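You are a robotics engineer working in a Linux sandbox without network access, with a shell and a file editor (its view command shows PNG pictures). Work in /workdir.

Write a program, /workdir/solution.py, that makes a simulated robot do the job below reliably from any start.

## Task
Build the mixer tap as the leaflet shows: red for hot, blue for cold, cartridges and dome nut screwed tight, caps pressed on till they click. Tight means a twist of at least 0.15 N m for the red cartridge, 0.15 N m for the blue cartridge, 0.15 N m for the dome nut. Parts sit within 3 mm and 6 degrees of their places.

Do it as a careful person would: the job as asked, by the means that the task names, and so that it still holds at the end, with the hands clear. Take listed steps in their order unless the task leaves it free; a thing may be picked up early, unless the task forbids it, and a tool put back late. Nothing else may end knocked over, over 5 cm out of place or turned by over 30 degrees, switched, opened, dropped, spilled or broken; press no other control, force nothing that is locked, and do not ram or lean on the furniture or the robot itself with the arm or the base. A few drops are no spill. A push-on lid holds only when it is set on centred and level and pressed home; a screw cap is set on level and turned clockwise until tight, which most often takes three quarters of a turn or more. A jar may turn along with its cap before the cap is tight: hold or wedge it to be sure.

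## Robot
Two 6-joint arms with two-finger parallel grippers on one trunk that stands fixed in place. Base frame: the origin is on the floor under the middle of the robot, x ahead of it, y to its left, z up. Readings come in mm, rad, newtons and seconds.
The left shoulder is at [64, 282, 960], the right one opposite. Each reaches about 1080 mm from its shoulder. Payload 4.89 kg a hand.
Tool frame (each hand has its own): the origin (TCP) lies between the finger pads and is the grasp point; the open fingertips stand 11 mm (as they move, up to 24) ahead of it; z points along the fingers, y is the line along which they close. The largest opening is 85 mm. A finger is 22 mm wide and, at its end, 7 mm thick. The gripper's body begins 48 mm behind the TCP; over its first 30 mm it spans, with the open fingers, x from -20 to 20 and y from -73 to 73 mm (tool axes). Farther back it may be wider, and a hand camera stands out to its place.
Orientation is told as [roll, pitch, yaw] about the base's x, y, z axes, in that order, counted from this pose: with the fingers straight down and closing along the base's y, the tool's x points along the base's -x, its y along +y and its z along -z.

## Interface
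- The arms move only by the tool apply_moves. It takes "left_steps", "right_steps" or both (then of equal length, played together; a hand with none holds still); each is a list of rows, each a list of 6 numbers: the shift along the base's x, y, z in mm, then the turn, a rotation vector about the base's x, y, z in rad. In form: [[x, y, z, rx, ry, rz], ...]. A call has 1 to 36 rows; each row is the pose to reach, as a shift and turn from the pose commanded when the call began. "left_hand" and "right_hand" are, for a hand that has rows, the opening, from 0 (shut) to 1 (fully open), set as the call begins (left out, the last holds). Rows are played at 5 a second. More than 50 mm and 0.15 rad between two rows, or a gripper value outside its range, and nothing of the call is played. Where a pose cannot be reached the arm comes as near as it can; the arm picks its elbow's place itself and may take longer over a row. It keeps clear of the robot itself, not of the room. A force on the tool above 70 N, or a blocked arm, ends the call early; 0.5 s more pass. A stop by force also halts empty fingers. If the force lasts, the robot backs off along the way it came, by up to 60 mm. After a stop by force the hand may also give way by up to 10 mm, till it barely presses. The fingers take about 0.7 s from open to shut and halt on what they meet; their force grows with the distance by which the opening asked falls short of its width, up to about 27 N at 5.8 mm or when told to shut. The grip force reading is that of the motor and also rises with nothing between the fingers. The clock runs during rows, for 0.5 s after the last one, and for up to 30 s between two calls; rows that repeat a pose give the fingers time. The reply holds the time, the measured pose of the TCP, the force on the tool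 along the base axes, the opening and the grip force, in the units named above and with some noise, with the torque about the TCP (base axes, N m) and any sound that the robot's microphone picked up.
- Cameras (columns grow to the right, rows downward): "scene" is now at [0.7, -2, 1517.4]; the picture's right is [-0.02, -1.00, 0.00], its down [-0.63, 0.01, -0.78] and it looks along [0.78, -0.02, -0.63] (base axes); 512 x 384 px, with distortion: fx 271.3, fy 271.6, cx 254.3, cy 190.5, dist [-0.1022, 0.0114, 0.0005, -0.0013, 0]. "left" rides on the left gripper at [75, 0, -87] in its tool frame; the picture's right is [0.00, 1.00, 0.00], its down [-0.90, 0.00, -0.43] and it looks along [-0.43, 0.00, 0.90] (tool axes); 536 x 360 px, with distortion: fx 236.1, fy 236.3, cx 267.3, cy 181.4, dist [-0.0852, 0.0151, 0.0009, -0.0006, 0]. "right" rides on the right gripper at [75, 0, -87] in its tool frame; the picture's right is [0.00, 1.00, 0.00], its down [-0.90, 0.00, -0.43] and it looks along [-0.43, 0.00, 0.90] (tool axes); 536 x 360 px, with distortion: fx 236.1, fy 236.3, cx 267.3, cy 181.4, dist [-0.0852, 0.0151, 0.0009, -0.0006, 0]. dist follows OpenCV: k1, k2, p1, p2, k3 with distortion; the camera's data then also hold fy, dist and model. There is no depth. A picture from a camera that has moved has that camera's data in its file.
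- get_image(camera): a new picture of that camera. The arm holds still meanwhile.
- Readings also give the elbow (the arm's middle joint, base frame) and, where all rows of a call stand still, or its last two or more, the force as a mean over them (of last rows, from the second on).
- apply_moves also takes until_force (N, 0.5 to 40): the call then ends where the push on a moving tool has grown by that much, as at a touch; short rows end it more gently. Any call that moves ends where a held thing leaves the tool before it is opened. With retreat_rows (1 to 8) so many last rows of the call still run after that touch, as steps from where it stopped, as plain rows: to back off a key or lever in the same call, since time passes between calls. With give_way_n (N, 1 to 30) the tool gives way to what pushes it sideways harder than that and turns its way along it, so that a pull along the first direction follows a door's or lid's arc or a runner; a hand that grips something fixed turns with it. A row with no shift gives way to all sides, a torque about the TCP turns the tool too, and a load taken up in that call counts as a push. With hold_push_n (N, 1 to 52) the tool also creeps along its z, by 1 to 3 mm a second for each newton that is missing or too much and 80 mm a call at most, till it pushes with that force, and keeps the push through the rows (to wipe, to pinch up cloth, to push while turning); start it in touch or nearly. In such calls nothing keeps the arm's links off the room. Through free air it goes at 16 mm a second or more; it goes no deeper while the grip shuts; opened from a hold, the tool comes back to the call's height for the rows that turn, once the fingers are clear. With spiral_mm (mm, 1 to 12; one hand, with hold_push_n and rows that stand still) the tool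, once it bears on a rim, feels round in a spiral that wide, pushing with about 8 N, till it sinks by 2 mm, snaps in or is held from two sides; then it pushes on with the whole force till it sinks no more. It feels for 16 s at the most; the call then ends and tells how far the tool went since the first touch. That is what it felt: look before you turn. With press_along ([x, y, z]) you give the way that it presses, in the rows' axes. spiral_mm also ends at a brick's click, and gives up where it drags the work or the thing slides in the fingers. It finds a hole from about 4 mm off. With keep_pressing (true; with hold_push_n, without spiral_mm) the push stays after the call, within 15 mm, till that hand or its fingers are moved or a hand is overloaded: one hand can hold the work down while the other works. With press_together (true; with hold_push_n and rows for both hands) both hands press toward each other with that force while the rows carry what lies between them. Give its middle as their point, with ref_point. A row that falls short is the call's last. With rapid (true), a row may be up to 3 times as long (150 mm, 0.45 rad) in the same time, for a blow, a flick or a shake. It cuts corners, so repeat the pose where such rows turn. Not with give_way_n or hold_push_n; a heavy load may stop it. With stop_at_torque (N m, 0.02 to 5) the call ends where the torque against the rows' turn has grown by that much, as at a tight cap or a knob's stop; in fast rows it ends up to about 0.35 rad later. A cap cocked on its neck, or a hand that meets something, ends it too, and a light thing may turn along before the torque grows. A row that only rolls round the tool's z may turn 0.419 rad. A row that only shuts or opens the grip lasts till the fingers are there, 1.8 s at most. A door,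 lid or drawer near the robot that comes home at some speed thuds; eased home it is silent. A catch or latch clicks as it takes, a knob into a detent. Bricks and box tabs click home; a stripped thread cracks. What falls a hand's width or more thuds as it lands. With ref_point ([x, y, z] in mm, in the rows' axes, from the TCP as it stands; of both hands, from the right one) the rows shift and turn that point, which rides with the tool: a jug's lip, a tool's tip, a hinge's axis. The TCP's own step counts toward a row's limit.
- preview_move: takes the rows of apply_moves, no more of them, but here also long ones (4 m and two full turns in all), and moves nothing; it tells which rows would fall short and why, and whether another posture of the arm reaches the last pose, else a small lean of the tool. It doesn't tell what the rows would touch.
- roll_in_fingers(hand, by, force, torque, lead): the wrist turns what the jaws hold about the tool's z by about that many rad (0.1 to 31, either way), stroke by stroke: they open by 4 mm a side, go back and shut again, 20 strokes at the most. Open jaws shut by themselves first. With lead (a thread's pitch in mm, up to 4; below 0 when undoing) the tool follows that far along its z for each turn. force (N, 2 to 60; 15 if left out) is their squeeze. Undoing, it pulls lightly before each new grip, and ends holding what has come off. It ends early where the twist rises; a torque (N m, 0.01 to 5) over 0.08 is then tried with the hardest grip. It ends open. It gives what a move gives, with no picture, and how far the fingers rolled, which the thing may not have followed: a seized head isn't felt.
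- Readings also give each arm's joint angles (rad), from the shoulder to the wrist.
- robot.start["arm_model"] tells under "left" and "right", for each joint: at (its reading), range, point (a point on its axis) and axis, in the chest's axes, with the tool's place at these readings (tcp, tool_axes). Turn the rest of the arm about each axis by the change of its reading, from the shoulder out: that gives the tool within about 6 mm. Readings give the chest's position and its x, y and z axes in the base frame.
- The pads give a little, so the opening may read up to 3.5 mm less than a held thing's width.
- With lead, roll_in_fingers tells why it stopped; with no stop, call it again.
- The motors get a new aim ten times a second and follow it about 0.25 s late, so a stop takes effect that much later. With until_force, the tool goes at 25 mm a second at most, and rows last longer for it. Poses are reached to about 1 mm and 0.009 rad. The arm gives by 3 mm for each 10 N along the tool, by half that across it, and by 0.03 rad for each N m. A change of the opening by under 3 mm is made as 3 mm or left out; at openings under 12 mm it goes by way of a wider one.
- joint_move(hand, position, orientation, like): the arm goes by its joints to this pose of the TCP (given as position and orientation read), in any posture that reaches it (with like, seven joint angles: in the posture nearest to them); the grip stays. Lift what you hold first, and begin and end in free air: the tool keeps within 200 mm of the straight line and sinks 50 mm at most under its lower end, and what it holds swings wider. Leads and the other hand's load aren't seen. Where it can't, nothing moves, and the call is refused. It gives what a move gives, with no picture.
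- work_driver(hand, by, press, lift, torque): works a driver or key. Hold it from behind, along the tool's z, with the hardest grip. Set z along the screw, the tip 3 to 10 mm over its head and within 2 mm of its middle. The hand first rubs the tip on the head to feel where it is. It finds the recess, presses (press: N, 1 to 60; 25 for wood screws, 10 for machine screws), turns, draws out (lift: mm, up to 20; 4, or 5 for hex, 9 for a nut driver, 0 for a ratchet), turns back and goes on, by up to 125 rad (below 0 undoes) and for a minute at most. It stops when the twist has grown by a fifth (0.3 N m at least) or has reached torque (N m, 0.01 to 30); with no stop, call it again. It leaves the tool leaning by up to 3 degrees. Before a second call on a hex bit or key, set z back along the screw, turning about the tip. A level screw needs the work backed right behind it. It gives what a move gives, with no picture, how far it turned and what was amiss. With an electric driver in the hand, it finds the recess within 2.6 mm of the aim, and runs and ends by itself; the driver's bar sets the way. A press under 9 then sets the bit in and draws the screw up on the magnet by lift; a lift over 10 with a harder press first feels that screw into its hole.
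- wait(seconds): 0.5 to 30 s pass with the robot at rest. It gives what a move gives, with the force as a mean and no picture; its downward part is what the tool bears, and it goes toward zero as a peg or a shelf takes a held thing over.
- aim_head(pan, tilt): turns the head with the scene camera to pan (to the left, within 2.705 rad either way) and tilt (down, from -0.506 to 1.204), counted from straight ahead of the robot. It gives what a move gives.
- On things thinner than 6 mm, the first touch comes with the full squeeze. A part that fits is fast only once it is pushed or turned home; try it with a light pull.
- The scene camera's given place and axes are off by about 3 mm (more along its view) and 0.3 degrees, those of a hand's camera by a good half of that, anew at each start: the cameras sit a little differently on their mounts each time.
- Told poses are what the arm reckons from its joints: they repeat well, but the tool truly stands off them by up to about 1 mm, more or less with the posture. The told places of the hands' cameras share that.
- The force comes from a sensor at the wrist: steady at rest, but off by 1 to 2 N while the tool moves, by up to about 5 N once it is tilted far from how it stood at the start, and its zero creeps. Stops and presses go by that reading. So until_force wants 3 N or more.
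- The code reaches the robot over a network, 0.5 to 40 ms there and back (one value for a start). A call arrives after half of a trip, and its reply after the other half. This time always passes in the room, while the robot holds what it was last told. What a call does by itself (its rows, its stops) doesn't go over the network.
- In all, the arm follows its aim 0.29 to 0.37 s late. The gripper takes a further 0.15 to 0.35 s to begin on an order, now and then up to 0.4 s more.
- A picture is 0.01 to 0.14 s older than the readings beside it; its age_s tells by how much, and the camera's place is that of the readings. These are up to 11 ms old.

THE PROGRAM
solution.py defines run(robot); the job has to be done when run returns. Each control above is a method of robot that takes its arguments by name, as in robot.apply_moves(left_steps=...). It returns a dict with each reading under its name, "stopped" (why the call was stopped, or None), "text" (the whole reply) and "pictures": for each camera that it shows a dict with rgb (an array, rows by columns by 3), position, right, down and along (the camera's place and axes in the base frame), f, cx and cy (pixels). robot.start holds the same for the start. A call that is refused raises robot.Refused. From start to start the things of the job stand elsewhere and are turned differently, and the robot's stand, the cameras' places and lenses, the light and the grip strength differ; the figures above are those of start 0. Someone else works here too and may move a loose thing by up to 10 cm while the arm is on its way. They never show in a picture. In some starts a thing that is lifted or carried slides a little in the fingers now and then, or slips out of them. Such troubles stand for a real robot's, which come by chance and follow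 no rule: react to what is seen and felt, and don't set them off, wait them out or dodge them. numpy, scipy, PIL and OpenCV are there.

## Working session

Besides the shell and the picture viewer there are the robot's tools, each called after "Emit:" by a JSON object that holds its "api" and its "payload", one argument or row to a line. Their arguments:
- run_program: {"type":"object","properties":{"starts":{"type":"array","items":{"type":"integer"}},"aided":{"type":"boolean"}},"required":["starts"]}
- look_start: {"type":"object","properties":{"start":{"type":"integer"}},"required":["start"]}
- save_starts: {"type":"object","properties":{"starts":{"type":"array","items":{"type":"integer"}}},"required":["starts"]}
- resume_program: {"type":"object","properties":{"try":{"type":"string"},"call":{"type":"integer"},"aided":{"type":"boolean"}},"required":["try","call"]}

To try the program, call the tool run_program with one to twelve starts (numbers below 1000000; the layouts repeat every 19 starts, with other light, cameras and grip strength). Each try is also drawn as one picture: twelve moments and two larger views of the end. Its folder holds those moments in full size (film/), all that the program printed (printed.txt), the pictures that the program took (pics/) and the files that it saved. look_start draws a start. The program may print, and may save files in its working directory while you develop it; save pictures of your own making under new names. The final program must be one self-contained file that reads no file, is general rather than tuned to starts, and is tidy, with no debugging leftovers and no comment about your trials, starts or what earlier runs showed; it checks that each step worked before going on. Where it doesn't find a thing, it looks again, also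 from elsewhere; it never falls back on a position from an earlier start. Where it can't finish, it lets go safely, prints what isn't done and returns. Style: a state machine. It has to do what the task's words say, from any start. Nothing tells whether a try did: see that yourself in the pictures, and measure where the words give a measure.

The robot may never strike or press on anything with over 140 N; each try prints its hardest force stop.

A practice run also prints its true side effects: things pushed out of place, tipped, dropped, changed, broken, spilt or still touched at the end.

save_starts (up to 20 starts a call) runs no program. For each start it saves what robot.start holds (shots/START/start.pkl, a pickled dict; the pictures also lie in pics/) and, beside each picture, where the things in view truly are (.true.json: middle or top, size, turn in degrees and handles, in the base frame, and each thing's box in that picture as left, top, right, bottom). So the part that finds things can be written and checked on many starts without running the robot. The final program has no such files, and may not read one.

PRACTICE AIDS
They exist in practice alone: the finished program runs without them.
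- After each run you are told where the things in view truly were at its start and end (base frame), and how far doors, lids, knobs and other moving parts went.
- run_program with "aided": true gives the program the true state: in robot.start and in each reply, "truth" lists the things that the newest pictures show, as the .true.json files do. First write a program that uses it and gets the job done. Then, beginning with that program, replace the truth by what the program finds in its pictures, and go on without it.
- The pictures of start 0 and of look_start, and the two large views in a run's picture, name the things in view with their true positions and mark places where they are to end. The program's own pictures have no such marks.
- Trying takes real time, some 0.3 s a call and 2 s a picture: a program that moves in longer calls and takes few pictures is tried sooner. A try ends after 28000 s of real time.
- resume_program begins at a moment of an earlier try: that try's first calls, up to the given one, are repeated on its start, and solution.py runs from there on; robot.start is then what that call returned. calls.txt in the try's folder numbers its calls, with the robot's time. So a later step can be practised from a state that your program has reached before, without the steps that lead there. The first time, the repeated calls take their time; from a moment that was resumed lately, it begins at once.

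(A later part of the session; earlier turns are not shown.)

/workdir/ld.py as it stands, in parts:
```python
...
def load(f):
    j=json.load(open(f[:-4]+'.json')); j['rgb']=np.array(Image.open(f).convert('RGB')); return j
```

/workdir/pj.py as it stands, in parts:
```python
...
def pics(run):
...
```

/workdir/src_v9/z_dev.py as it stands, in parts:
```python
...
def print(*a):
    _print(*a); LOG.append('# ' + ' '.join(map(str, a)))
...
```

```bash
cd /workdir; sed -n 365,445p runs/040_start1/log.txt | cut -c1-260; cat t_v.py; cat ld.py
```

```text
== approach 6 tap handle
265 t626.8 l 8r [-12.4, 265.1, 0.1, -0.0, -0.0, 0.1] {'left_hand': 0.73} > [785.8, 320.1, 1016.5] [0.002, 0.001, -0.003] F[0.8, 0.7, -1.0] T[-0.11, 0.12, -0.01] w62.3  
266 pic #49 tap handle [785.0, 320.0, 875.0] yaw 180.0 tilt 0 rel [  0.7  -0.4 141.5]
267 t629.8 l 2r [0.2, -0.4, -0.0, -0.0, -0.0, 0.0]  > [785.8, 320.0, 1016.7] [0.002, 0.001, -0.003] F[0.8, 0.6, -0.9] T[-0.09, 0.12, -0.01] w62.3  
268 t634.7 l 21r [0.0, -0.1, -97.4, -0.0, -0.0, 0.0] {'until_force': 6} > [786.2, 319.1, 919.5] [0.002, 0.001, -0.003] F[-0.1, 0.4, 0.3] T[-0.06, 0.01, 0.02] w62.3  
269 pic #50 tap handle [785.0, 320.0, 875.0] yaw 180.0 tilt 0 rel [ 1.2  0.8 44.5]
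270 t636.1 l 2r [0.2, 0.2, -2.6, 0.0, 0.0, -0.0]  > [786.1, 319.1, 916.2] [0.002, 0.001, -0.003] F[-0.5, 0.7, -0.1] T[-0.09, -0.06, 0.01] w62.3  
   left yaw 0.00 tilt 0 foot [786.  319.7   4. ] 0.58
== grip 6 tap handle
271 t638.4 l 8r [-0.0, 0.1, -26.4, -0.0, -0.0, 0.0] {'until_force': 6} > [786.0, 319.8, 890.4] [0.002, 0.001, -0.003] F[0.3, 0.1, -0.2] T[-0.01, 0.06, -0.01] w62.3  
272 t640.3 l 1r [0.0, 0.0, 0.0, 0.0, 0.0, 0.0] {'left_hand': 0.0} > [785.9, 319.8, 890.6] [0.003, 0.002, 0.0] F[0.2, 0.1, -1.0] T[-0.02, 0.04, -0.01] w45.8  
273 t642.0 l 5r [0.0, -0.0, 11.9, -0.0, -0.0, 0.0] {'until_force': 8} > [786.4, 319.6, 902.2] [0.003, 0.002, 0.0] F[0.3, 0.8, -1.0] T[-0.13, 0.05, 0.0] w45.8  
== carry 6 tap handle
274 t644.1 l 7r [0.4, -0.1, 114.3, 0.0, 0.0, -0.0]  > [786.2, 319.9, 1016.2] [0.003, 0.002, 0.0] F[0.0, -0.1, -1.1] T[0.03, 0.01, -0.03] w45.8  
275 t646.4 l 8r [12.5, -266.1, 0.0, -0.0, -0.0, -0.1]  > [798.9, 53.1, 1016.2] [0.001, 0.0, -0.096] F[0.2, 1.0, -1.0] T[-0.14, 0.06, -0.01] w45.8  
276 pic #51 tap handle [798.0, 53.0, 996.0] yaw 174.0 tilt 0 rel [ 0.9 -0.2 20.2]
== lower 6 tap handle
277 t654.1 l 35r [-0.0, 0.1, -52.4, -0.0, 0.0, 0.0] {'until_force': 5} > [799.0, 53.6, 969.6] [0.001, 0.0, -0.096] F[0.3, 0.5, 0.8] T[-0.05, 0.04, 0.0] w45.8 stopped in row 35 (left hand): the force on the tool changed by as much as was asked; the  
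== seat 6 tap handle
   [0.1 0.1 5. ]
278 t671.4 l 4r [0.0, 0.0, 0.0, 0.0, 0.0, 0.0] {'hold_push_n': 10, 'spiral_mm': 4} > [800.9, 53.9, 969.2] [0.004, 0.009, -0.094] F[-1.2, 2.5, 6.8] T[0.05, 0.04, -0.04] w45.8  ['the left tool went since the first touch: [1.7, 0.3, -0.3]']
279 t672.3 l 1r [0.0, 0.0, 3.0, 0.0, 0.0, 0.0]  > [800.8, 53.5, 969.2] [0.004, 0.009, -0.094] F[-0.9, 2.1, 1.1] T[0.06, -0.04, 0.0] w45.8  
== release 6 tap handle
280 t673.8 l 1r [0.0, 0.0, 0.0, 0.0, 0.0, 0.0] {'left_hand': 0.73} > [800.8, 53.5, 969.2] [0.004, 0.009, -0.094] F[-0.4, 0.0, -0.3] T[0.0, -0.04, 0.0] w61.9  
281 t675.3 l 4r [0.0, 0.0, 47.2, -0.0, -0.0, -0.0]  > [800.4, 53.4, 1016.0] [0.004, 0.009, -0.094] F[0.6, 0.3, -0.5] T[-0.05, 0.1, 0.0] w61.9  
== check 6 tap handle
282 t676.4 l 2r [-1.4, 0.1, 0.4, -0.0, 0.0, -0.0]  > [799.5, 53.3, 1017.1] [-0.004, 0.007, -0.099] F[-0.3, 1.0, -0.8] T[-0.14, -0.04, -0.01] w61.9  
283 pic #52 tap handle [799.0, 53.0, 949.0] yaw 174.0 tilt 0 rel [-0.  -0.1 68.1]
284 t677.8 l 3r [0.8, 0.3, -0.4, 0.0, -0.0, -0.3] {'left_hand': 0.18} > [800.5, 53.3, 1016.7] [-0.002, 0.0, -0.349] F[0.2, 0.6, -1.3] T[-0.1, 0.03, -0.01] w14.7  
285 t679.6 l 6r [-0.1, 0.1, -22.5, 0.0, -0.0, -0.0] {'until_force': 5} > [800.5, 54.0, 993.4] [-0.002, 0.0, -0.349] F[0.1, 0.2, -0.5] T[-0.05, 0.03, 0.0] w14.7  
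286 t683.0 l 22r [0.0, 0.0, -20.2, 0.0, -0.0, 0.0] {'until_force': 4} > [800.8, 53.9, 984.0] [-0.002, 0.0, -0.349] F[0.1, 0.3, 0.2] T[-0.04, 0.02, 0.01] w14.7 stopped in row 14 (left hand): the force on the tool changed by as much as was asked; the  
287 t684.4 l 3r [0.0, 0.0, 32.4, -0.0, 0.0, 0.0]  > [800.3, 53.9, 1016.4] [-0.002, 0.0, -0.349] F[-0.4, 0.3, -0.7] T[-0.04, -0.04, -0.04] w14.7  
   gauge 0.0
== square 6 tap handle
288 t687.1 l 10r [57.2, 48.0, 7.0, 0.0, 0.0, 1.0] {'left_hand': 0.0} > [857.1, 101.7, 1023.3] [-0.003, -0.002, 0.7] F[-0.3, 0.2, -0.6] T[-0.04, -0.04, -0.02] w0.0  
289 pic #53 tap handle [799.0, 53.0, 949.0] yaw 174.0 tilt 0 rel [76.   0.4 74.1]
== advance 6 tap handle
== choose 7 tap handle
== sight 7 tap handle
290 t689.7 l 7r [-94.7, -197.1, -7.0, 0.0, -0.1, -0.8]  > [762.7, -95.6, 1016.7] [0.005, -0.087, -0.1] F[0.4, 0.3, -0.7] T[-0.05, 0.07, 0.0] w0.0  
291 pic #54 tap handle [799.0, 53.0, 949.0] yaw 174.0 tilt 0 rel [-15.3 151.1  70. ]
== approach 7 tap handle
292 t692.1 l 8r [20.6, 255.5, -0.1, -0.0, -0.0, 0.1] {'left_hand': 0.73} > [783.2, 160.5, 1016.1] [-0.002, -0.087, 0.016] F[0.4, 0.2, 0.5] T[-0.04, 0.07, -0.01] w61.9  
293 pic #55 tap handle [785.0, 160.0, 875.0] yaw 180.0 tilt 0 rel [ 10.5  -0.2 140.7]
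294 t695.1 l 2r [0.2, -0.2, 0.1, 0.0, -0.0, -0.0]  > [783.9, 160.3, 1016.3] [-0.002, -0.086, -0.002] F[0.7, 0.5, -0.5] T[-0.07, 0.1, -0.01] w61.9  
295 t700.0 l 21r [-0.1, -0.1, -96.7, 0.0, -0.0, 0.0] {'until_force': 6} > [784.0, 160.2, 919.7] [-0.002, -0.086, -0.002] F[0.4, 0.1, -0.4] T[-0.01, 0.04, 0.0] w61.9  
296 pic #56 tap handle [785.0, 160.0, 875.0] yaw 180.0 tilt 0 rel [ 2.8 -0.1 44.6]
297 t701.4 l 2r [0.0, -0.4, -3.0, -0.0, -0.0, -0.0]  > [783.8, 159.2, 916.7] [-0.002, -0.086, -0.019] F[1.1, 0.7, 0.0] T[-0.09, 0.16, 0.0] w61.9  
   left yaw -0.02 tilt 5 foot [785.8 159.6   4. ] 0.56
== grip 7 tap handle
298 t703.7 l 8r [-0.1, 0.1, -26.0, 0.0, -0.0, 0.0] {'until_force': 6} > [783.5, 159.2, 890.4] [-0.002, -0.086, -0.019] F[0.7, 0.4, 0.3] T[-0.07, 0.11, -0.01] w61.9  
299 t705.9 l 1r [0.0, 0.0, 0.0, 0.0, 0.0, 0.0] {'left_hand': 0.0} > [783.5, 159.2, 890.7] [0.0, -0.086, -0.019] F[0.3, 0.3, 0.3] T[-0.06, 0.04, -0.01] w45.8  
300 t707.6 l 5r [-0.0, 0.1, 12.1, 0.0, -0.0, 0.0] {'until_force': 8} > [783.6, 159.4, 902.5] [0.0, -0.086, -0.019] F[-0.1, 0.7, -1.7] T[-0.1, -0.02, -0.02] w45.8  
== carry 7 tap handle
301 t709.7 l 7r [0.2, -0.2, 113.7, 0.0, 0.0, -0.0]  > [783.6, 159.5, 1016.3] [0.0, -0.086, -0.019] F[0.0, 0.0, -1.4] T[-0.01, -0.01, 0.0] w45.8  
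302 t712.0 l 7r [-1.3, -254.6, 0.0, -0.0, -0.0, -0.1]  > [782.2, -94.8, 1016.7] [0.004, -0.091, -0.1] F[0.6, 0.4, -0.5] T[-0.05, 0.12, -0.02] w45.8  
303 pic #57 tap handle [784.0, -95.0, 1001.0] yaw 175.0 tilt 0 rel [-0.4 -0.1 15.8]
== lower 7 tap handle
304 t713.6 l 4r [0.0, -0.1, -11.7, -0.0, 0.0, -0.0] {'until_force': 5} > [781.9, -95.1, 1004.8] [0.005, -0.091, -0.1] F[0.8, 0.6, -0.8] T[-0.1, 0.12, 0.0] w45.8  
305 t720.2 l 33r [0.0, 0.0, -47.0, -0.0, -0.0, -0.0] {'until_force': 5} > [782.0, -95.1, 964.5] [0.005, -0.089, -0.099] F[0.7, 0.4, 1.0] T[-0.06, 0.11, -0.01] w45.8 stopped in row 31 (left hand): the force on the tool changed by as much as was asked; the  
== seat 7 tap handle
   [-0.2  0.2 -0.2]
== release 7 tap handle
306 t721.5 l 1r [0.0, 0.0, 0.0, 0.0, 0.0, 0.0] {'left_hand': 0.73} > [782.0, -95.1, 964.5] [0.005, -0.089, -0.099] F[0.7, 0.6, 0.5] T[-0.09, 0.11, -0.01] w61.9  
307 t723.0 l 4r [0.0, 0.0, 51.9, -0.0, -0.0, -0.0]  > [782.5, -95.3, 1016.5] [0.005, -0.091, -0.1] F[0.3, 0.3, -1.1] T[-0.05, 0.04, -0.01] w61.9  
== check 7 tap handle
308 t724.1 l 2r [-17.9, -0.1, -0.1, -0.0, 0.0, 0.0]  > [764.4, -95.3, 1016.2] [-0.003, -0.089, -0.1] F[0.8, 0.8, -0.5] T[-0.12, 0.12, -0.03] w61.9  
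309 pic #58 tap handle [783.0, -96.0, 949.0] yaw 175.0 tilt 0 rel [-12.5   1.4  68.6]
310 t725.9 l 5r [26.0, -3.5, 0.1, -0.0, -0.1, -0.4] {'left_hand': 0.18} > [790.3, -98.6, 1016.2] [0.002, -0.175, -0.529] F[0.8, 0.8, -0.5] T[-0.13, 0.11, -0.03] w15.0  
311 t727.8 l 6r [0.1, -0.1, -20.8, -0.0, 0.0, 0.0] {'until_force': 5} > [790.4, -98.9, 995.7] [0.002, -0.175, -0.529] F[0.5, 0.1, 0.1] T[-0.01, 0.1, -0.01] w15.0  
312 t731.3 l 22r [0.0, 0.0, -20.2, 0.0, 0.0, -0.0] {'until_force': 4} > [790.5, -98.7, 985.7] [0.002, -0.175, -0.529] F[0.6, 0.3, 1.1] T[-0.03, 0.13, -0.03] w15.0 stopped in row 15 (left hand): the force on the tool changed by as much as was asked; the  
313 t732.6 l 3r [0.0, 0.0, 30.7, 0.0, 0.0, 0.0]  > [790.3, -98.8, 1016.2] [0.002, -0.175, -0.529] F[0.5, 0.4, -1.0] T[-0.07, 0.07, -0.04] w15.0  
   gauge 0.2
== square 7 tap handle
314 t736.3 l 15r [7.4, 77.1, 7.2, -0.1, 0.2, 1.9] {'left_hand': 0.0} > [797.5, -21.8, 1023.6] [-0.004, -0.002, 1.395] F[-0.1, 0.6, -1.2] T[-0.1, -0.01, -0.03] w0.0  
315 pic #59 tap handle [783.0, -95.0, 949.0] yaw 175.0 tilt 0 rel [74.8  1.8 74.4]
== advance 7 tap handle
== choose 8 red handle cap
316 t740.7 l 15r [-347.6, 441.7, 96.4, 0.0, 0.0, -1.4]  > [449.9, 419.9, 1119.9] [0.0, 0.003, 0.0] F[-0.4, 0.0, -0.3] T[0.0, -0.04, -0.02] w0.0  
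== sight 8 red handle cap
317 t744.4 r 15r [309.1, 473.6, -103.4, 0.0, -0.1, 0.3]  > [759.0, 53.7, 1016.8] [0.002, -0.084, 0.354] F[-0.6, -0.8, -0.1] T[0.12, -0.09, 0.01] w14.7  
from ds import *
import sys
r=sys.argv[1]; idx=list(map(int,sys.argv[2:]))
E={e['i']:e for e in entries([r])}
ims=[]
for i in idx:
    e=E[i]; v=view_of(e); im=(255*(v.rgb.clip(0,255)/255)**0.75).astype(np.uint8).copy()
    for t in e['truth'] or []:
        if t['name']=='swivel spout':
            print(i,t); u=v.project(np.array(t['centre'])-860*UP); cv2.circle(im,tuple(np.int32(u)),3,(255,0,255),-1)
    ims.append(im)
while len(ims)%3: ims.append(0*ims[0])
Image.fromarray(np.vstack([np.hstack(ims[i:i+3]) for i in range(0,len(ims),3)])).save('/tmp/v.png')
import json, glob, os, sys, pickle, math, numpy as np, cv2
from PIL import Image
def src(letters):
    return ''.join(open(f).read() for f in sorted(glob.glob('/workdir/src/[a-y]_*.py')) if os.path.basename(f)[0] in letters)
def load(f):
    j=json.load(open(f[:-4]+'.json')); j['rgb']=np.array(Image.open(f).convert('RGB')); return j
```

```bash
cd /workdir; cat > t_h.py <<'EOF'
import json, sys
for r in sys.argv[1:]:
    P = json.load(open(f'runs/{r}/pics.json'))
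    last = {}
    print('==', r)
    for k, e in P.items():
        for t in e['truth'] or []:
            if t['name'] == 'tap handle' and abs(t['centre'][2] - 949) < 3:
                key = min(last, key=lambda q: abs(q[0]-t['centre'][0])+abs(q[1]-t['centre'][1]), default=None)
                if key is None or abs(key[0]-t['centre'][0])+abs(key[1]-t['centre'][1]) > 40:
                    key = tuple(t['centre'][:2]); last[key] = None
                if last[key] is None or abs(last[key] - t['yaw']) > 1:
                    print(k, e['state'], e['done'], t['centre'], t['yaw'], 'body', round(e['body'][2]*57.3, 1))
                    last[key] = t['yaw']
EOF
python3 t_h.py 040_start1 040_start3 040_start0 038_start0 038_start7
```

```text
== 040_start1
52 check 6 [799.0, 53.0, 949.0] 174.0 body -95.5
58 check 7 [783.0, -96.0, 949.0] 175.0 body -95.8
78 check 11 [784.0, -96.0, 949.0] 177.0 body -95.8
88 inspect 11 [784.0, -96.0, 949.0] 164.0 body -95.9
== 040_start3
62 check 6 [788.0, 154.0, 949.0] -177.0 body -88.0
68 check 7 [793.0, 3.0, 949.0] 137.0 body -88.0
89 check 11 [788.0, 154.0, 949.0] -168.0 body -88.3
== 040_start0
50 check 6 [714.0, -42.0, 949.0] 132.0 body -2.8
56 check 7 [864.0, -50.0, 949.0] -179.0 body -2.9
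77 check 11 [864.0, -50.0, 949.0] 165.0 body -2.7
87 inspect 11 [864.0, -50.0, 949.0] 140.0 body -2.7
== 038_start0
55 check 6 [714.0, -42.0, 949.0] 131.0 body -2.7
61 check 7 [864.0, -50.0, 949.0] 170.0 body -2.8
64 check 7 [864.0, -50.0, 949.0] 178.0 body -2.8
87 check 11 [864.0, -49.0, 949.0] 176.0 body -2.6
97 inspect 11 [864.0, -49.0, 949.0] 172.0 body -2.6
== 038_start7
62 check 6 [580.0, -172.0, 949.0] 139.0 body 2.0
68 check 7 [730.0, -167.0, 949.0] 141.0 body 2.0
```

```bash
cd /workdir; cat src/d_plan.py; cat mkres.py; cat hook_real.py; cat build.sh
```

```text
# ---------------------------------------------------------------- choosing poses


TILTS = np.radians([0] + [sign * size for size in (5, 10, 14, 18, 22, 26, 30, 35) for sign in (1, -1)])
ANY_YAW = np.radians(np.arange(-180, 180, 10))
LEAST_GAP = 3.0
# The slants and distances from which the hand's camera takes a close look, best first.
LOOKOUTS = ((0.7, 175), (0.7, 220), (0.5, 190), (0.25, 200), (0.5, 260), (0.25, 270), (0.0, 250))

# A way to take a part, whose foot then lies at hold in the tool's axes, and the pose that sets it down.
Grasp = namedtuple("Grasp", "cost arm part hold pose placing for_tap", defaults=(None,) * 6)
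Strokes = namedtuple("Strokes", "cost arm tilt first last")


def grip_yaws(kind, yaw):
    if not kind.faces:
        return ANY_YAW
    across_flats = 0.0 if kind is HANDLE else math.pi / 2
    return yaw + across_flats + 2 * math.pi * np.arange(kind.faces) / kind.faces


def pose_cost(arm, pose, points, room, rise):
    """How awkward it is to come down to a pose from rise above it; infinite where that can't be done."""
    if not (arm.reaches(pose) and arm.reaches(pose.raised(rise))):
        return math.inf
    points = pose.carries(points)
    gap = room.gap(points)
    if gap < LEAST_GAP or not room.admits(points):
        return math.inf
    return 0.6 * max(0.0, 12.0 - gap) + 0.7 * abs(arm.posture(pose)[1])


def best_pose(arm, opening, foot, hold, yaws, tilt, room, rise, lean=None):
    """The cost and the pose of the handiest of some ways to hold a part at foot."""
    points = hand_points(opening)
    poses = [holding(foot, hold, yaw, tilt) for yaw in yaws]
    poses = poses if lean is None else [pose.turned(foot, lean) for pose in poses]
    return min(((pose_cost(arm, pose, points, room, rise), pose) for pose in poses), key=lambda pair: pair[0])


def touching_pose(arm, spot, opening, yaws, room):
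    """The most upright pose that brings the fingertips to a spot."""
    rise = max(120 - spot[2], 20)
    for tilt in TILTS:
        cost, pose = best_pose(arm, opening + 16, spot + UP, tip_edge(opening, tilt), yaws, tilt, room, rise)
        if cost < math.inf:
            return pose.raised(-1)
    raise Trouble(f"the {arm.side} hand can't reach there")


def placing_yaws(kind, body, turned):
    """The tool's yaws at which a part, held turned by so much from the tool, sits the right way round."""
    if kind is SPOUT:
        return [body.front - turned]
    return grip_yaws(kind, body.yaw - turned) if kind is HANDLE else ANY_YAW


def plan_grasp(arms, part, body, target, room, clear):
    """The best way to take a part so that the same grip can bring it to target."""
    kind, best = part.kind, Grasp(math.inf, None, part)
    around = room.only(lambda column: apart(column, target) > 5)
    yaws = grip_yaws(kind, part.yaw)
    for tilt in TILTS:
        hold = nominal_hold(kind, tilt, part.foot[2] - room.ground(part.foot[None])[0])
        for arm in arms:
            for choice in (yaws[:, None] if kind is SPOUT else [yaws]):
                cost = 30 * abs(tilt)
                if cost < best.cost:
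                    taking, pose = best_pose(arm, kind.opening, part.foot, hold, choice, tilt, room, 80.0, part.lean)
                    turned = part.yaw - pose.yaw
                    bringing, placing = best_pose(arm, kind.opening, target, hold, placing_yaws(kind, body, turned),
                                                  tilt, around, clear - target[2])
                    if cost + taking + bringing < best.cost:
                        best = Grasp(cost + taking + bringing, arm, part, hold, pose, placing, True)
    return best


def stroke_end(arm, kind, foot, hold, yaw, tilt, room, way):
    """How far round, one way or the other, the hand can swing about a part from a yaw."""
    points = hand_points(kind.opening)
    while True:
        pose = holding(foot, hold, yaw + 0.05 * way, tilt)
        if pose_cost(arm, pose, points, room, 10.0) == math.inf:
            return yaw
        yaw = pose.yaw


def plan_strokes(arms, holder, kind, foot, room):
    """The arm, tilt and range of yaws with which a part is screwed home in few strokes."""
    best = Strokes(math.inf, None, 0.0, 0.0, 0.0)
    for tilt in TILTS[TILTS >= 0]:
        hold = nominal_hold(kind, tilt)
        for arm in arms:
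            cost, pose = best_pose(arm, kind.opening, foot, hold, ANY_YAW, tilt, room, 25.0)
            if cost < math.inf:
                first, last = (stroke_end(arm, kind, foot, hold, arm.unwound(pose), tilt, room, way) for way in (1, -1))
                if first - last > math.pi / 3:
                    cost = kind.short / THREAD_LEAD / (first - last - 0.5) + 40 * tilt + 4 * (arm is not holder)
                    best = min(best, Strokes(cost, arm, tilt, first, last), key=lambda strokes: strokes.cost)
    return best


def sees_dots(pose, body, riding, room):
    """Whether neither the hand, its load nor the tap would hide the plate's dots from the hand's camera."""
    rims = np.array([dot + 15 * heading(a) for dot in body.dots() for a in np.arange(0, 6.2, 0.5)])
    eye = pose.at + pose.axes @ CAMERA_AT
    rays = (rims - eye) @ pose.axes @ CAMERA_AXES
    slopes = rays[:, :2] / rays[:, 2:]
    if np.abs(slopes[:, 0]).max() > 0.95 or slopes[:, 1].min() < -0.68 or slopes[:, 1].max() > 0.3:
        return False
    near = (riding - CAMERA_AT) @ CAMERA_AXES
    near = near[near[:, 2] > 20]
    if np.linalg.norm(slopes[:, None] - near[:, :2] / near[:, 2:], axis=-1).min() < 0.08:
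        return False
    line = (rims + np.linspace(0, 0.6, 25)[:, None, None] * (eye - rims)).reshape(-1, 3)
    return room.gap(line) > 0


def dot_lookouts(arm, near, body, riding, room, swings):
    """Poses from which the hand's camera sees both dots, those most like near first. None lies far behind the tap."""
    ticks = np.arange(-160, 161, 20)
    shifts = sorted(((dx, dy, swing) for dx in ticks for dy in ticks for swing in swings),
                    key=lambda shift: math.hypot(*shift[:2]) + 120 * abs(shift[2]))
    for dx, dy, swing in shifts:
        pose = Pose(near.at + (dx, dy, 0), near.yaw + swing, near.tilt)
        farthest = max(pose.at[0], (pose.at + pose.axes @ CAMERA_AT)[0])
        if (farthest < body.x + 120 and arm.reaches(pose) and sees_dots(pose, body, riding, room)
                and room.admits(pose.carries(riding) + (25, 0, 0))):
            yield pose


def overhead(arm, point, height, swing=0.0):
    """A pose from which the hand's camera has a clear look down on a point."""
    yaw = arm.posture(Pose(at_height(point, height), 0.0, 0.0))[2] - 0.16 * arm.sign + swing
    return Pose(at_height(point, height) + (0 if swing else 30) * heading(yaw), yaw, 0.0)


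def plumb_lookout(arm, eye, room):
    """A pose that brings the hand's camera to eye with a clear look straight down; None where there is none."""
    options = (best_pose(arm, 0, eye, CAMERA_AT, ANY_YAW, tilt, room, 0.0) for tilt in np.radians((0, -5, -10, -14)))
    return next((pose for cost, pose in options if cost < math.inf), None)


def close_lookouts(arm, point, room):
    """Poses all round a point from which the hand's camera sees it, as near and slanting as there is room for."""
    bearing, points = arm.posture(Pose(point, 0.0, 0.0))[2], hand_points(0)
    taller = room.only(lambda column: column[3] > point[2] and apart(column, point) > column[2])
    for side in bearing + np.linspace(-2.5, 2.5, 6):
        for (slant, distance), yaw in product(LOOKOUTS, (side, side - 0.3, side + 0.3)):
            sight = distance * (math.cos(slant) * UP - math.sin(slant) * heading(yaw))
            pose = holding(point + sight, CAMERA_AT, yaw, slant - 0.25)
            if (room.gap(pose.carries(points)) > 15 and pose_cost(arm, pose, points, room, 170 - pose.at[2]) < math.inf
                    and taller.gap(point + np.linspace(0.15, 1, 40)[:, None] * sight) > 6):
                yield pose
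                break
# mkres.py RUN CALL [hookfile]: dev build that goes on from a saved state
import sys,pickle,subprocess,numpy as np
run,n=sys.argv[1],int(sys.argv[2])
S=pickle.load(open(f'/workdir/runs/{run}/state_{n}.pkl','rb'))
def L(x): return np.array(x,float).tolist()
txt=f'''
CALL0 = {n}
def restore(job):
    job.body = Body(*{L(S['body'])}); job.done = {S['done']}; job.stands = {[tuple(L(s)) for s in S['stands']]}
    job.trays = [Slab(np.array(t[0]), *t[1:]) for t in {[(L(t[0]),*L(t[1:])) for t in S['trays']]}]
    job.loose = [Part(KINDS[k], np.array(f), y, s) for k, f, y, s in {[(k,L(f),float(y),float(s)) for k,f,y,s in S['loose']]}]
    for a, (m, w, g) in zip(job.arms, {[(L(m),float(w),L(g)) for m,w,g in S['arms']]}):
        a.mount, a.gains, a.calibrated = np.array(m), np.array(g), True; a.set_worktop(w)
    job.arm = min(job.arms, key=lambda a: abs(a.position[1]) + a.position[2])
    loc = Job.locate
    def once(self):
        Job.locate = loc; return State.CHOOSE
    Job.locate = once
def hook(job): restore(job)
'''
if sys.argv[3:]: txt+=open('/workdir/'+sys.argv[3]).read()
open('/workdir/hook_tmp.py','w').write(txt)
subprocess.run(['/workdir/build.sh','dev','0','hook_tmp.py'])
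def hook(job):
    """the real job, in which parts are let slip at a random moment of their carrying"""
    import random
    rnd = random.Random(SEED + int(abs(job.robot.start['left_position'][0] * 1000 + job.robot.start['right_position'][1] * 77)))
    OUT = SUM['drops'] = []
    PLAN = {s: [rnd.uniform(*globals().get("US", (0, 1))) for _ in range(n)] for s, n in (DROPS(rnd) if callable(DROPS) else DROPS).items()}
    play0, take0, hunt0, inspect0, advance0 = Arm.play, Job.take, Job.hunt, Job.inspect, Job.advance
    FUSE = {}
    def take(self, hold):
        take0(self, hold); FUSE.clear()
        if self.grasp.for_tap and PLAN.get(self.done):
            u = PLAN[self.done].pop()
            # lift, rise, travel, descent
            for share, (state, nth) in ((0.08, ('grip', 0)), (0.25, ('carry', 0)), (0.37, ('carry', 1)), (0.3, ('lower', 0))):
                if u < share: FUSE.update(state=state, nth=nth, f=u / share); break
                u -= share
    def play(self, rows, opening=None, **options):
        if FUSE and job.hold is not None and CUR['state'] == FUSE['state'] and len(rows) > 2:
            FUSE['nth'] -= 1
            if FUSE['nth'] < 0:
                k = min(int(FUSE['f'] * len(rows)), len(rows) - 2); what = dict(FUSE); FUSE.clear()
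                rest = rows[k:k + 2]
                if k:
                    play0(self, rows[:k], opening, **options); base = rows[k - 1]
                    rest = [np.r_[r[:3] - base[:3], (Rotation.from_rotvec(r[3:]) * Rotation.from_rotvec(base[3:]).inv()).as_rotvec()] for r in rest]
                OUT.append(dict(step=job.done, name=job.kind.name, at=job.foot.round().tolist())); print(f"   DROP {job.kind.name} in {what['state']} at {(job.foot - job.target).round()} z{job.foot[2]:.0f}")
                slow = [rest[0] * 0.5, rest[0]] if what['state'] == 'carry' else [rest[0] * 0.1] * 2
                with suppress(Slipped): play0(self, slow, job.kind.width + 7)
                raise Slipped("it was let slip")
        return play0(self, rows, opening, **options)
    def skip(self):
        print('   FAILED', self.kind.name)
        self.free_hand(); self.rise(); self.placed = False
        if self.done == 13: return advance0(self)
        self.done += 1; self.begin_step()
        return State.CHOOSE
    def advance(self):
        if self.setbacks:
            self.robot.get_image(camera=self.arm.side)
            T = [t for t in self.robot.truth or [] if t['name'] == self.kind.name]; seat = self.body.point(self.step.place, self.step.seat + self.kind.height / 2 + 860)
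            t = min(T, key=lambda t: math.dist(t['centre'], seat), default=None)
            print('   DONE', self.kind.name, self.setbacks, t and ((t['centre'] - seat).round().tolist(), t['tilt']))
        return advance0(self)
    def inspect(self):
        leads = list(self.leads); n0 = len(PICS); room = self.room()
        r = inspect0(self)
        if len(PICS) > n0:
            lead = next(l for l in leads if self.tries(l) < 2 * MOST_TRIES and all(math.dist(l, old) > 8 or old is l for old in self.mistaken))
            f = self.fallen; c = f.middle + (f.turn.apply([66, 0, 17]) if f.turn is not None else f.axis * (self.kind.height / 2 - SHAPES[self.kind].middle))
            T = [t for i in range(n0, len(PICS)) for t in PICS[i]['truth'] or [] if t['name'] == self.kind.name]
            t = min(T, key=lambda t: math.dist(np.array(t['centre']) - 860 * UP, c), default=None)
            msg = f"   look {self.kind.name} {c.round()} s{f.score:.2f} lean {math.degrees(math.acos(f.axis[2])):.0f} n{len(PICS) - n0}" + (f" | err {math.dist(np.array(t['centre']) - 860 * UP, c):.1f} tilt {t['tilt']}" if t else '')
            LOG.append(msg + (f" {f.turn.as_euler('xyz', degrees=True).round()}" if f.turn is not None else ""))
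            SUM.setdefault('looks', []).append(dict(step=self.done, name=self.kind.name, lead=list(lead), pics=[n0, len(PICS)], cols=np.array(room.columns).tolist(), msg=msg))
        return r
    def hunt(self):
        if len(self.hunted) >= HUNTS: self.hunted += self.unhunted()
        n0 = len(PICS); spot = next(iter(self.unhunted()), None)
        r = hunt0(self)
        if len(PICS) > n0:
            SUM.setdefault('hunts', []).append(dict(step=self.done, name=self.kind.name, spot=list(spot), pics=[n0, len(PICS)], cols=np.array(self.room().columns).tolist()))
            LOG.append(f"   leads {np.round(self.leads).tolist()}")
        return r
    Arm.play, Job.take, Job.give_up, Job.hunt, Job.inspect, Job.advance = play, take, skip, hunt, inspect, advance
    global print
    print = lambda *a: LOG.append('# ' + ' '.join(map(str, a)))
    if 'LAST' in globals():
        adv1 = Job.advance
        def stop(self):
            r = adv1(self); return State.END if self.done > LAST else r
        Job.advance = stop
        Job.give_up = lambda self: (print('   FAILED', self.kind.name), State.END)[1] if self.done == LAST else skip(self)
#!/bin/bash
# build.sh final | dev [FIRST] [hookfile]
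cd /workdir/src
if [ "$1" = final ]; then cat [a-y]_*.py > ../solution.py
else (cat [a-y]_*.py; echo "CALL0 = 0; FIRST = ${2:-0}"; cat z_dev.py; [ -n "$3" ] && cat ../$3) > ../solution.py; fi
python -m py_compile ../solution.py
```

```bash
cd /workdir; cat src/a_model.py src/b_arm.py
```

```text
"""Assembles a mixer tap with two arms.

Lengths are in mm and angles in rad. x and y are those of the base frame; heights count from the worktop.
"""
import math
from collections import Counter, namedtuple
from contextlib import suppress
from dataclasses import dataclass, replace
from enum import Enum, auto
from functools import cache
from itertools import islice, product

import cv2
import numpy as np
from scipy import ndimage
from scipy.optimize import least_squares
from scipy.spatial.transform import Rotation

# ---------------------------------------------------------------- the tap

TRAY_FLOOR, TRAY_RIM, RIM_WIDTH = 4.0, 12.0, 4.0
TRAY_LENGTH, TRAY_DEPTH = 250.0, 205.0
LEAFLET_FOOT, LEAFLET_DOUBT = 116.0, 10.0    # the leaflet stands so far behind the trays' middle, or this much more
LEAFLET_LEAN = 0.55
PLATE_TOP = 12.0
PLATE_LENGTH, PLATE_DEPTH, PLATE_MIDDLE = 210.0, 150.0, 34.5
DOT_HEIGHT = 12.4
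DOT_SIZE = 22.0
DOT_TO_AXIS = 53.1
HOT, POST, COLD = -75.0, 0.0, 75.0
THREAD_LEAD = 1.5 / (2 * math.pi)
TUBE_RADIUS, TUBE_SLOPE = 8.5, 0.52


@dataclass(frozen=True, eq=False)
class Kind:
    """A sort of part. Its heights count from its foot."""
    name: str
    width: float            # between the fingers
    grip: float             # height of the fingertips
    columns: tuple          # the room it takes, as (offset along its heading, radius, top)
    gauge: tuple            # when it is home, fingers that open this wide meet something at this height
    rest: float = TRAY_FLOOR
    stand: tuple = ()       # the columns of what it rests on in its tray
    slack: float = 16.0     # by how much the fingers open wider to come round it
    faces: int = 0          # ways round in which it can be gripped; 0 for any
    squeeze: float = 0.0    # the opening asked for to hold it
    short: float = 0.0      # how far above its seat the hand stops, to let go, screw or press
    thin: bool = False
    threaded: bool = False

    @property
    def height(self):
        return max(top for offset, _, top in self.columns if offset == 0)

    @property
    def opening(self):
        return self.width + self.slack


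SEAL = Kind("rubber seal", 19, 2.5, ((0, 10, 8),), (0, 16), squeeze=16, short=13.5, thin=True)
RED_CARTRIDGE = Kind("red cartridge", 26, 10.0, ((0, 15, 19), (0, 11, 29), (0, 4, 65)), (14, 29),
                     stand=((0, 15, 6),), faces=6, short=4, threaded=True)
BLUE_CARTRIDGE = replace(RED_CARTRIDGE, name="blue cartridge")
COVER = Kind("chrome cover", 44, 8.0, ((0, 22, 28),), (15, 28))
HANDLE = Kind("tap handle", 46, 5.0, ((0, 23, 22),), (15, 22), faces=8)
RED_CAP = Kind("red handle cap", 19, 3.5, ((0, 10, 13),), (0, 13), short=1.5, thin=True)
BLUE_CAP = replace(RED_CAP, name="blue handle cap")
RING = Kind("glide ring", 35, -1.0, ((0, 18, 5),), (26, 5), rest=12, stand=((0, 14, 3),), short=1, thin=True)
SPOUT = Kind("swivel spout", 35, 27.0, ((0, 18, 36), *((d, 10, min(70, 15 + d / 2)) for d in range(25, 150, 12))),
             (26, 36), stand=((0, 10, 32), (85, 12, 38)), slack=10, faces=2)
NUT = Kind("dome nut", 33, 4.0, ((0, 17, 22),), (0, 22), short=10, threaded=True)
CAPS = (RED_CAP, BLUE_CAP)

# One step of the leaflet: where along the body the part goes, and its foot's height at first touch and when home.
Step = namedtuple("Step", "kind place mouth seat")
LEAFLET = (
    Step(SEAL, HOT, 50, 34), Step(SEAL, COLD, 50, 34),
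    Step(RED_CARTRIDGE, HOT, 50, 43.5), Step(BLUE_CARTRIDGE, COLD, 50, 43.5),
    Step(COVER, HOT, 108, 50), Step(COVER, COLD, 108, 50),
    Step(HANDLE, HOT, 108, 78), Step(HANDLE, COLD, 108, 78),
    Step(RED_CAP, HOT, 108, 101), Step(BLUE_CAP, COLD, 108, 101),
    Step(RING, POST, 105, 46), Step(SPOUT, POST, 105, 51), Step(RING, POST, 105, 87),
    Step(NUT, POST, 105, 92),
)
BODY_COLUMNS = ((HOT, 25, 50), (COLD, 25, 50), (-40, 18, 30), (40, 18, 30),
                (POST, 18, 46), (POST, 10, 92), (POST, 4, 105))

# ---------------------------------------------------------------- geometry

UP = np.array([0.0, 0.0, 1.0])


def wrap(angle, period=2 * math.pi):
    return (angle + period / 2) % period - period / 2


def heading(angle):
    return np.array([math.cos(angle), math.sin(angle), 0.0])


def unit(vectors):
    return vectors / (np.linalg.norm(vectors, axis=-1, keepdims=True) + 1e-9)


def at_height(point, height):
    return np.array([point[0], point[1], height], float)


def apart(a, b):
    return math.hypot(a[0] - b[0], a[1] - b[1])


@dataclass(eq=False)
class Part:
    kind: Kind
    foot: np.ndarray
    yaw: float = 0.0
    score: float = 0.0
    lean: np.ndarray = None     # the turn about its foot by which it is out of upright

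    def columns(self, shape=None):
        return [(*(self.foot + offset * heading(self.yaw))[:2], radius, self.foot[2] + top)
                for offset, radius, top in (self.kind.columns if shape is None else shape)]


class Slab(namedtuple("Slab", "at yaw length depth")):
    """A tray or the body's plate; at is the middle of the face that things rest on."""

    def inset(self, points):
        """How far inside the outline some points lie."""
        return np.minimum(self.length / 2 - abs((points - self.at) @ heading(self.yaw)),
                          self.depth / 2 - abs((points - self.at) @ heading(self.yaw + math.pi / 2)))

    def outline(self, inset):
        along = (self.length / 2 - inset) * heading(self.yaw)
        across = (self.depth / 2 - inset) * heading(self.yaw + math.pi / 2)
        shares = np.linspace(-1, 1, 60)[:, None]
        return at_height(self.at, TRAY_RIM) + np.vstack([side * one + shares * other for side in (-1, 1)
                                                         for one, other in ((along, across), (across, along))])


class Body(namedtuple("Body", "x y yaw")):
    """The middle post's place, and the way from the hot side to the cold side."""

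    def point(self, along, height, front=0.0):
        return at_height(self, height) + along * heading(self.yaw) + front * heading(self.front)

    @property
    def front(self):
        return self.yaw - math.pi / 2

    @property
    def plate(self):
        return Slab(self.point(POST, PLATE_TOP, PLATE_MIDDLE), self.yaw, PLATE_LENGTH, PLATE_DEPTH)

    def dots(self):
        return np.array([self.point(side, DOT_HEIGHT, DOT_TO_AXIS) for side in (HOT, COLD)])

    def columns(self):
        return [(*self.point(along, 0)[:2], radius, top) for along, radius, top in BODY_COLUMNS]


class Room(namedtuple("Room", "columns plate trays back")):
    """What is in the hand's way: upright columns (x, y, radius, top), the plate, the trays and the leaflet at back."""

    def only(self, keep):
        return self._replace(columns=[column for column in self.columns if keep(column)])

    def gap(self, points):
        """The least gap between some points and the columns."""
        x, y, radius, top = np.reshape(self.columns, (-1, 4)).T
        beside = np.hypot(points[:, :1] - x, points[:, 1:2] - y) - radius
        return np.maximum(beside, points[:, 2:] - top).min(initial=math.inf)

    def ground(self, points, margin=0.0):
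        """The height of the ground under some points, with its raised edges widened by a margin."""
        heights = np.where(self.plate.inset(points) > -margin, PLATE_TOP, 0.0)
        for tray in self.trays:
            inset = tray.inset(points)
            levels = np.select([inset > RIM_WIDTH + margin, inset > -margin], [TRAY_FLOOR, TRAY_RIM])
            heights = np.maximum(heights, levels)
        return heights

    def skyline(self, points):
        """The height of the ground or of what stands on it, under some points."""
        heights = self.ground(points)
        for x, y, radius, top in self.columns:
            heights = np.maximum(heights, top * (np.hypot(points[..., 0] - x, points[..., 1] - y) < radius))
        return heights

    def holds(self, points, margin):
        """Whether some points lie on the stretch of worktop that the job takes up, and this far from the leaflet."""
        sides = [slab.at[1] for slab in (self.plate, *self.trays)]
        front = self.back - LEAFLET_FOOT - TRAY_DEPTH / 2 - 25
        return ((points[..., 0] > front) & (points[..., 0] < self.back + LEAFLET_DOUBT - margin)
                & (abs(points[..., 1] - (max(sides) + min(sides)) / 2) < (np.ptp(sides) + TRAY_LENGTH) / 2))

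    def admits(self, points):
        return (points[:, 2] > np.maximum(self.ground(points, 2.0), (points[:, 0] - self.back) / LEAFLET_LEAN)).all()


class Pose(namedtuple("Pose", "at yaw tilt bank", defaults=(0.0,))):
    """A tool pose. The fingers lean by tilt towards the heading yaw, and close along a line that slopes by bank."""

    @classmethod
    def of(cls, at, axes):
        return cls(at, math.atan2(-axes[0, 1], axes[1, 1]), math.atan2(-axes[2, 0], -axes[2, 2]), math.asin(axes[2, 1]))

    @property
    def axes(self):
        (c, ct, cb), (s, st, sb) = map(math.cos, self[1:]), map(math.sin, self[1:])
        return np.array([[-c * ct - s * sb * st, -s * cb, c * st - s * sb * ct],
                         [-s * ct + c * sb * st, c * cb, s * st + c * sb * ct],
                         [-cb * st, sb, -cb * ct]])

    def carries(self, points):
        """Where points, given in the tool's axes, are."""
        return self.at + points @ self.axes.T

    def raised(self, by):
        return self._replace(at=self.at + by * UP)

    def backed(self, by):
        """The pose, moved up as steeply as it can be without moving along the line of closing."""
        return self._replace(at=self._replace(tilt=0.0).carries(-by * UP))

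    def level_with(self, height):
        return self._replace(at=at_height(self.at, height))

    def plumb(self):
        return Pose(self.at, self.yaw, 0.0)

    def turned(self, pivot, turn):
        return Pose.of(pivot + turn @ (self.at - pivot), turn @ self.axes)


def holding(foot, hold, yaw, tilt):
    """The pose that brings the point hold, given in the tool's axes, to foot."""
    return Pose(foot - Pose(None, yaw, tilt).axes @ hold, yaw, tilt)

# ---------------------------------------------------------------- the hand's shape


FINGER_HALF_WIDTH = 11.0
CAMERA_AT = np.array([75.0, 0.0, -87.0])
CAMERA_AXES = np.array([[0.0, 1.0, 0.0], [-0.903, 0.0, -0.43], [-0.43, 0.0, 0.903]]).T


def tip_length(opening):
    """How far the fingertips stand ahead of the TCP."""
    return math.sqrt(57.15 ** 2 - (opening / 2 - 4.9) ** 2) - 33.0


def tip_edge(opening, tilt):
    """The middle of the fingertips' lowest edge, in the tool's axes."""
    return np.array([FINGER_HALF_WIDTH * np.sign(tilt), 0.0, tip_length(opening)])


def finger_points(opening):
    inner, tip = opening / 2, tip_length(opening)
    knuckle = max(inner + 30, 62)
    outline = ((11, inner, 0), (11, inner + 7, 0), (11, inner + 7, 10), (11, inner + 7, 20), (11, inner + 8, 30),
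               (15, inner + 18, 40), (18, inner + 30, 50), (20, (inner + 30 + knuckle) / 2, 62), (20, knuckle, 75))
    return np.array([(across * x, side * y, tip - back) for x, y, back in outline
                     for side in (-1, 1) for across in (-1, -0.5, 0, 0.5, 1)])


def hand_points(opening):
    """Points on the outside of the fingers, the gripper's body, the wrist and the camera, in the tool's axes."""
    palm = [(x, y, -48) for x in (-20, 0, 20) for y in range(-40, 41, 10)]
    wrist = [radius * heading(a) - back * UP for a in np.arange(0, 2 * math.pi, 0.4)
             for radius, back in ((40, 78), (42, 110), (45, 150), (50, 190), (60, 240))]
    camera = [CAMERA_AT + (x, y, z) for x in (-20, -10, 0, 10, 20) for y in (-20, -10, 0, 10, 20) for z in (16, -20)]
    return np.vstack([finger_points(opening), palm, wrist, camera])


@cache
def closing_points(width, slack):
    """Points of the hand as it comes round a part, and of the fingers when they have closed on it."""
    return np.vstack([hand_points(width + slack), finger_points(width)])


def hand_pieces(opening):
    """Convex pieces that cover the hand in its own camera's picture."""
    inner, tip = opening / 2 - 1, tip_length(opening) + 1
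    finger = ((inner, tip), (inner + 9, tip), (inner + 15, tip - 32), (inner, tip - 32))
    link = ((inner, tip - 30), (inner + 25, tip - 32), (56, -58), (max(inner - 10, 0), -58))
    palm = ((0, -52), (40, -52), (40, -70), (0, -70))
    return [np.array([(x, side * y, z) for y, z in outline for x in (-12, 12)])
            for outline in (finger, link, palm) for side in (-1, 1)]


def nominal_hold(kind, tilt, raised=math.inf):
    """Where a part's foot, raised so far above the ground, lies in the tool's axes when it is well gripped."""
    lean = math.sin(tilt)
    across = (0.0 if kind is SPOUT else 14.0 if kind.thin else -6.0) * lean
    corner = max(kind.grip - 3.0 * abs(lean), 0.7 - raised)
    under_tips = kind.grip if kind is SPOUT else corner + FINGER_HALF_WIDTH * abs(lean) - across * lean
    return np.array([across, 0.0, tip_length(kind.width)]) - under_tips * Pose(None, 0.0, tilt).axes[2]

# ---------------------------------------------------------------- moving an arm


ROLL_LIMIT = 2.95
SPARE_REACH = 5.0
HAND_LENGTH = 242.0
LEFT_REST = np.array([450.0, 420.0, 260.0])
USUAL_WORKTOP = 860.0
STILL = np.zeros(6)


class Trouble(Exception):
    """Something kept a state from doing its work."""


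class Slipped(Trouble):
    """What the fingers held has left them."""


class Arm:
    def __init__(self, robot, side):
        self.robot, self.side = robot, side
        self.sign = 1.0 if side == "left" else -1.0
        self.reading = robot.start
        self.worktop = USUAL_WORKTOP
        self.mount, self.gains = np.zeros(6), np.ones(3)
        self.calibrated = self.parked = self.snapped = False
        self.aim_at, self.aim_axes, self.samples = self.position, self.axes, 0

    def set_worktop(self, height):
        self.aim_at = self.aim_at + (self.worktop - height) * UP
        self.worktop = height

    @property
    def position(self):
        return np.array(self.reading[self.side + "_position"], float) - self.worktop * UP

    @property
    def axes(self):
        return Rotation.from_euler("xyz", self.reading[self.side + "_orientation"]).as_matrix() * (-1, 1, -1)

    @property
    def pose(self):
        return Pose.of(self.position, self.axes)

    @property
    def opening(self):
        return self.reading[self.side + "_grip_width"]

    @property
    def force(self):
        return np.array(self.reading[self.side + "_ft_force"], float)

    def twist_about(self, point):
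        """The torque on the tool about the upright line through a point."""
        return self.reading[self.side + "_wrist_torque"][2] + np.cross(self.position - point, self.force)[2] / 1000

    def posture(self, pose):
        """The reach to spare, the wrist's roll and the arm's bearing at a pose."""
        axes = pose.axes
        x, y, z = pose.at - HAND_LENGTH * axes[:, 2] - (60.0, 420.0 * self.sign, 960.0 - self.worktop)
        bearing = math.atan2(y, x) + math.asin(134.0 * self.sign / max(math.hypot(x, y), 140.0))
        c, s = math.cos(bearing), math.sin(bearing)
        link = np.array([-axes[2, 2] * c, -axes[2, 2] * s, axes[0, 2] * c + axes[1, 2] * s])
        link /= math.sqrt(link @ link)
        spare = 816.5 - math.hypot((x - 100 * link[0]) * c + (y - 100 * link[1]) * s, z - 100 * link[2])
        return spare, math.atan2(-link @ axes[:, 1], -link @ axes[:, 0]), bearing

    def reaches(self, pose):
        """Whether a pose lies within reach, with the wrist clear of where the other hand rests."""
        spare, roll, _ = self.posture(pose)
        return (spare >= SPARE_REACH and abs(roll) <= ROLL_LIMIT
                and apart(pose.at - HAND_LENGTH * pose.axes[:, 2], LEFT_REST * (1, -self.sign, 1)) > 140)

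    def unwound(self, pose):
        """The pose's yaw, counted so that the way between two such yaws stays within the wrist's range."""
        _, roll, bearing = self.posture(pose)
        return bearing + roll + wrap(pose.yaw - bearing - roll)

    def drawn_in(self, pose):
        """The pose, brought nearer to the shoulder as far as the reach demands."""
        for _ in range(4):
            spare, _, bearing = self.posture(pose)
            if spare < SPARE_REACH - 1:
                pose = pose._replace(at=pose.at + (spare - SPARE_REACH + 1) * heading(bearing))
        return pose

    def play(self, rows, opening=None, **options):
        """Plays rows, and tells whether they were stopped."""
        if opening is not None:
            options[self.side + "_hand"] = min(opening / 85.0, 1.0)
        self.reading = self.robot.apply_moves(**{self.side + "_steps": [list(map(float, r)) for r in rows]}, **options)
        self.parked = False
        self.snapped = self.snapped or "snap" in self.reading["text"]
        stopped, fell_short = self.reading["stopped"] or "", "out of reach" in self.reading["text"]
        if stopped or fell_short or "hold_push_n" in options:
            self.aim_at, self.aim_axes, self.samples = self.position, self.axes, 0
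        else:
            self.aim_at = self.aim_at + rows[-1][:3]
            self.aim_axes = Rotation.from_rotvec(rows[-1][3:]).as_matrix() @ self.aim_axes
        if "left the tool" in stopped:
            raise Slipped("it slipped out of the fingers")
        if fell_short:
            raise Trouble(f"the {self.side} hand can't get there")
        return bool(stopped)

    def settle(self):
        """Takes a reading in free air into the belief of where the present command puts the tool."""
        self.samples = min(self.samples + 1, 5)
        self.aim_at = self.aim_at + (self.position - self.aim_at) / self.samples
        error = Rotation.from_matrix(self.axes @ self.aim_axes.T).as_rotvec()
        self.aim_axes = Rotation.from_rotvec(error / self.samples).as_matrix() @ self.aim_axes

    def follow(self, path, stride=45.0, turn=0.14, **options):
        """Goes along a finely drawn path of poses, and tells whether it was stopped."""
        places = np.array([pose.at for pose in path])
        axes = np.array([pose.axes for pose in path])
        done = 0
        while done < len(path):
            turns = Rotation.from_matrix(axes[done:] @ self.aim_axes.T).as_rotvec()
            shifts = np.hstack([places[done:] - self.aim_at, turns])
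            rows, last = [], STILL
            for row, ahead in zip(shifts, [*shifts[1:], None]):
                done += 1
                if (ahead is None or np.linalg.norm((ahead - last)[:3]) > stride
                        or np.linalg.norm((ahead - last)[3:]) > turn):
                    rows.append(row)
                    last = row
                    if len(rows) == 35 or np.linalg.norm(row[3:]) > 2.9:
                        break
            if self.play(rows + rows[-1:] * (done == len(path)), **options):
                return True
        return False

    def go(self, *goals, **options):
        """Goes straight from goal to goal, and tells whether it was stopped."""
        path, start = [], self.pose._replace(at=self.aim_at)
        for goal in goals:
            first, last = (np.array([self.unwound(pose), pose.tilt, pose.bank]) for pose in (start, goal))
            count = int(math.dist(start.at, goal.at) * 4 / options.get("stride", 12) + 40 * abs(last - first).sum()) + 1
            path += [self.drawn_in(Pose(start.at + share * (goal.at - start.at), *(first + share * (last - first))))
                     for share in np.arange(1, count + 1) / count]
            start = goal
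        return self.follow(path, **options)

    def travel(self, *goals, **options):
        """Goes through what should be free air."""
        for _ in range(2):
            if self.go(*goals, **options):
                break
            self.settle()
            if np.linalg.norm(self.position - self.drawn_in(goals[-1]).at) < 4:
                return
            goals, self.samples = goals[-1:], 0
            self.settle()
        raise Trouble(f"the {self.side} hand did not get where it was sent")

    def feel(self, goal, stride, force):
        """Goes gently to a goal, and tells whether it met something on the way."""
        return self.go(goal, stride=stride, until_force=force)

    def feel_round(self):
        """Bears down and feels in a small spiral for the way in."""
        free = self.force[2]
        self.play([STILL] * 4, hold_push_n=10, spiral_mm=4, press_along=[0, 0, -1])
        if self.force[2] - free > 3:
            self.play([np.r_[0.5 * (self.force[2] - free) * UP, 0, 0, 0]])
            self.aim_at = self.position

    def set_fingers(self, opening):
        """Opens or shuts the fingers. A soft part may be reported as lost while they close on it."""
        for rows in (1, 4, 4):
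            with suppress(Slipped):
                return self.play([STILL] * rows, opening)

    def park(self):
        if not self.parked:
            rest = Pose(LEFT_REST * (1, self.sign, 1), 0.0, 0.0)
            self.travel(self.pose.level_with(max(self.position[2], 190.0)), rest)
            self.parked = True

    def look(self):
        return View(self.robot.get_image(camera=self.side)["pictures"][self.side], self.worktop, self.mount, self.gains)
```

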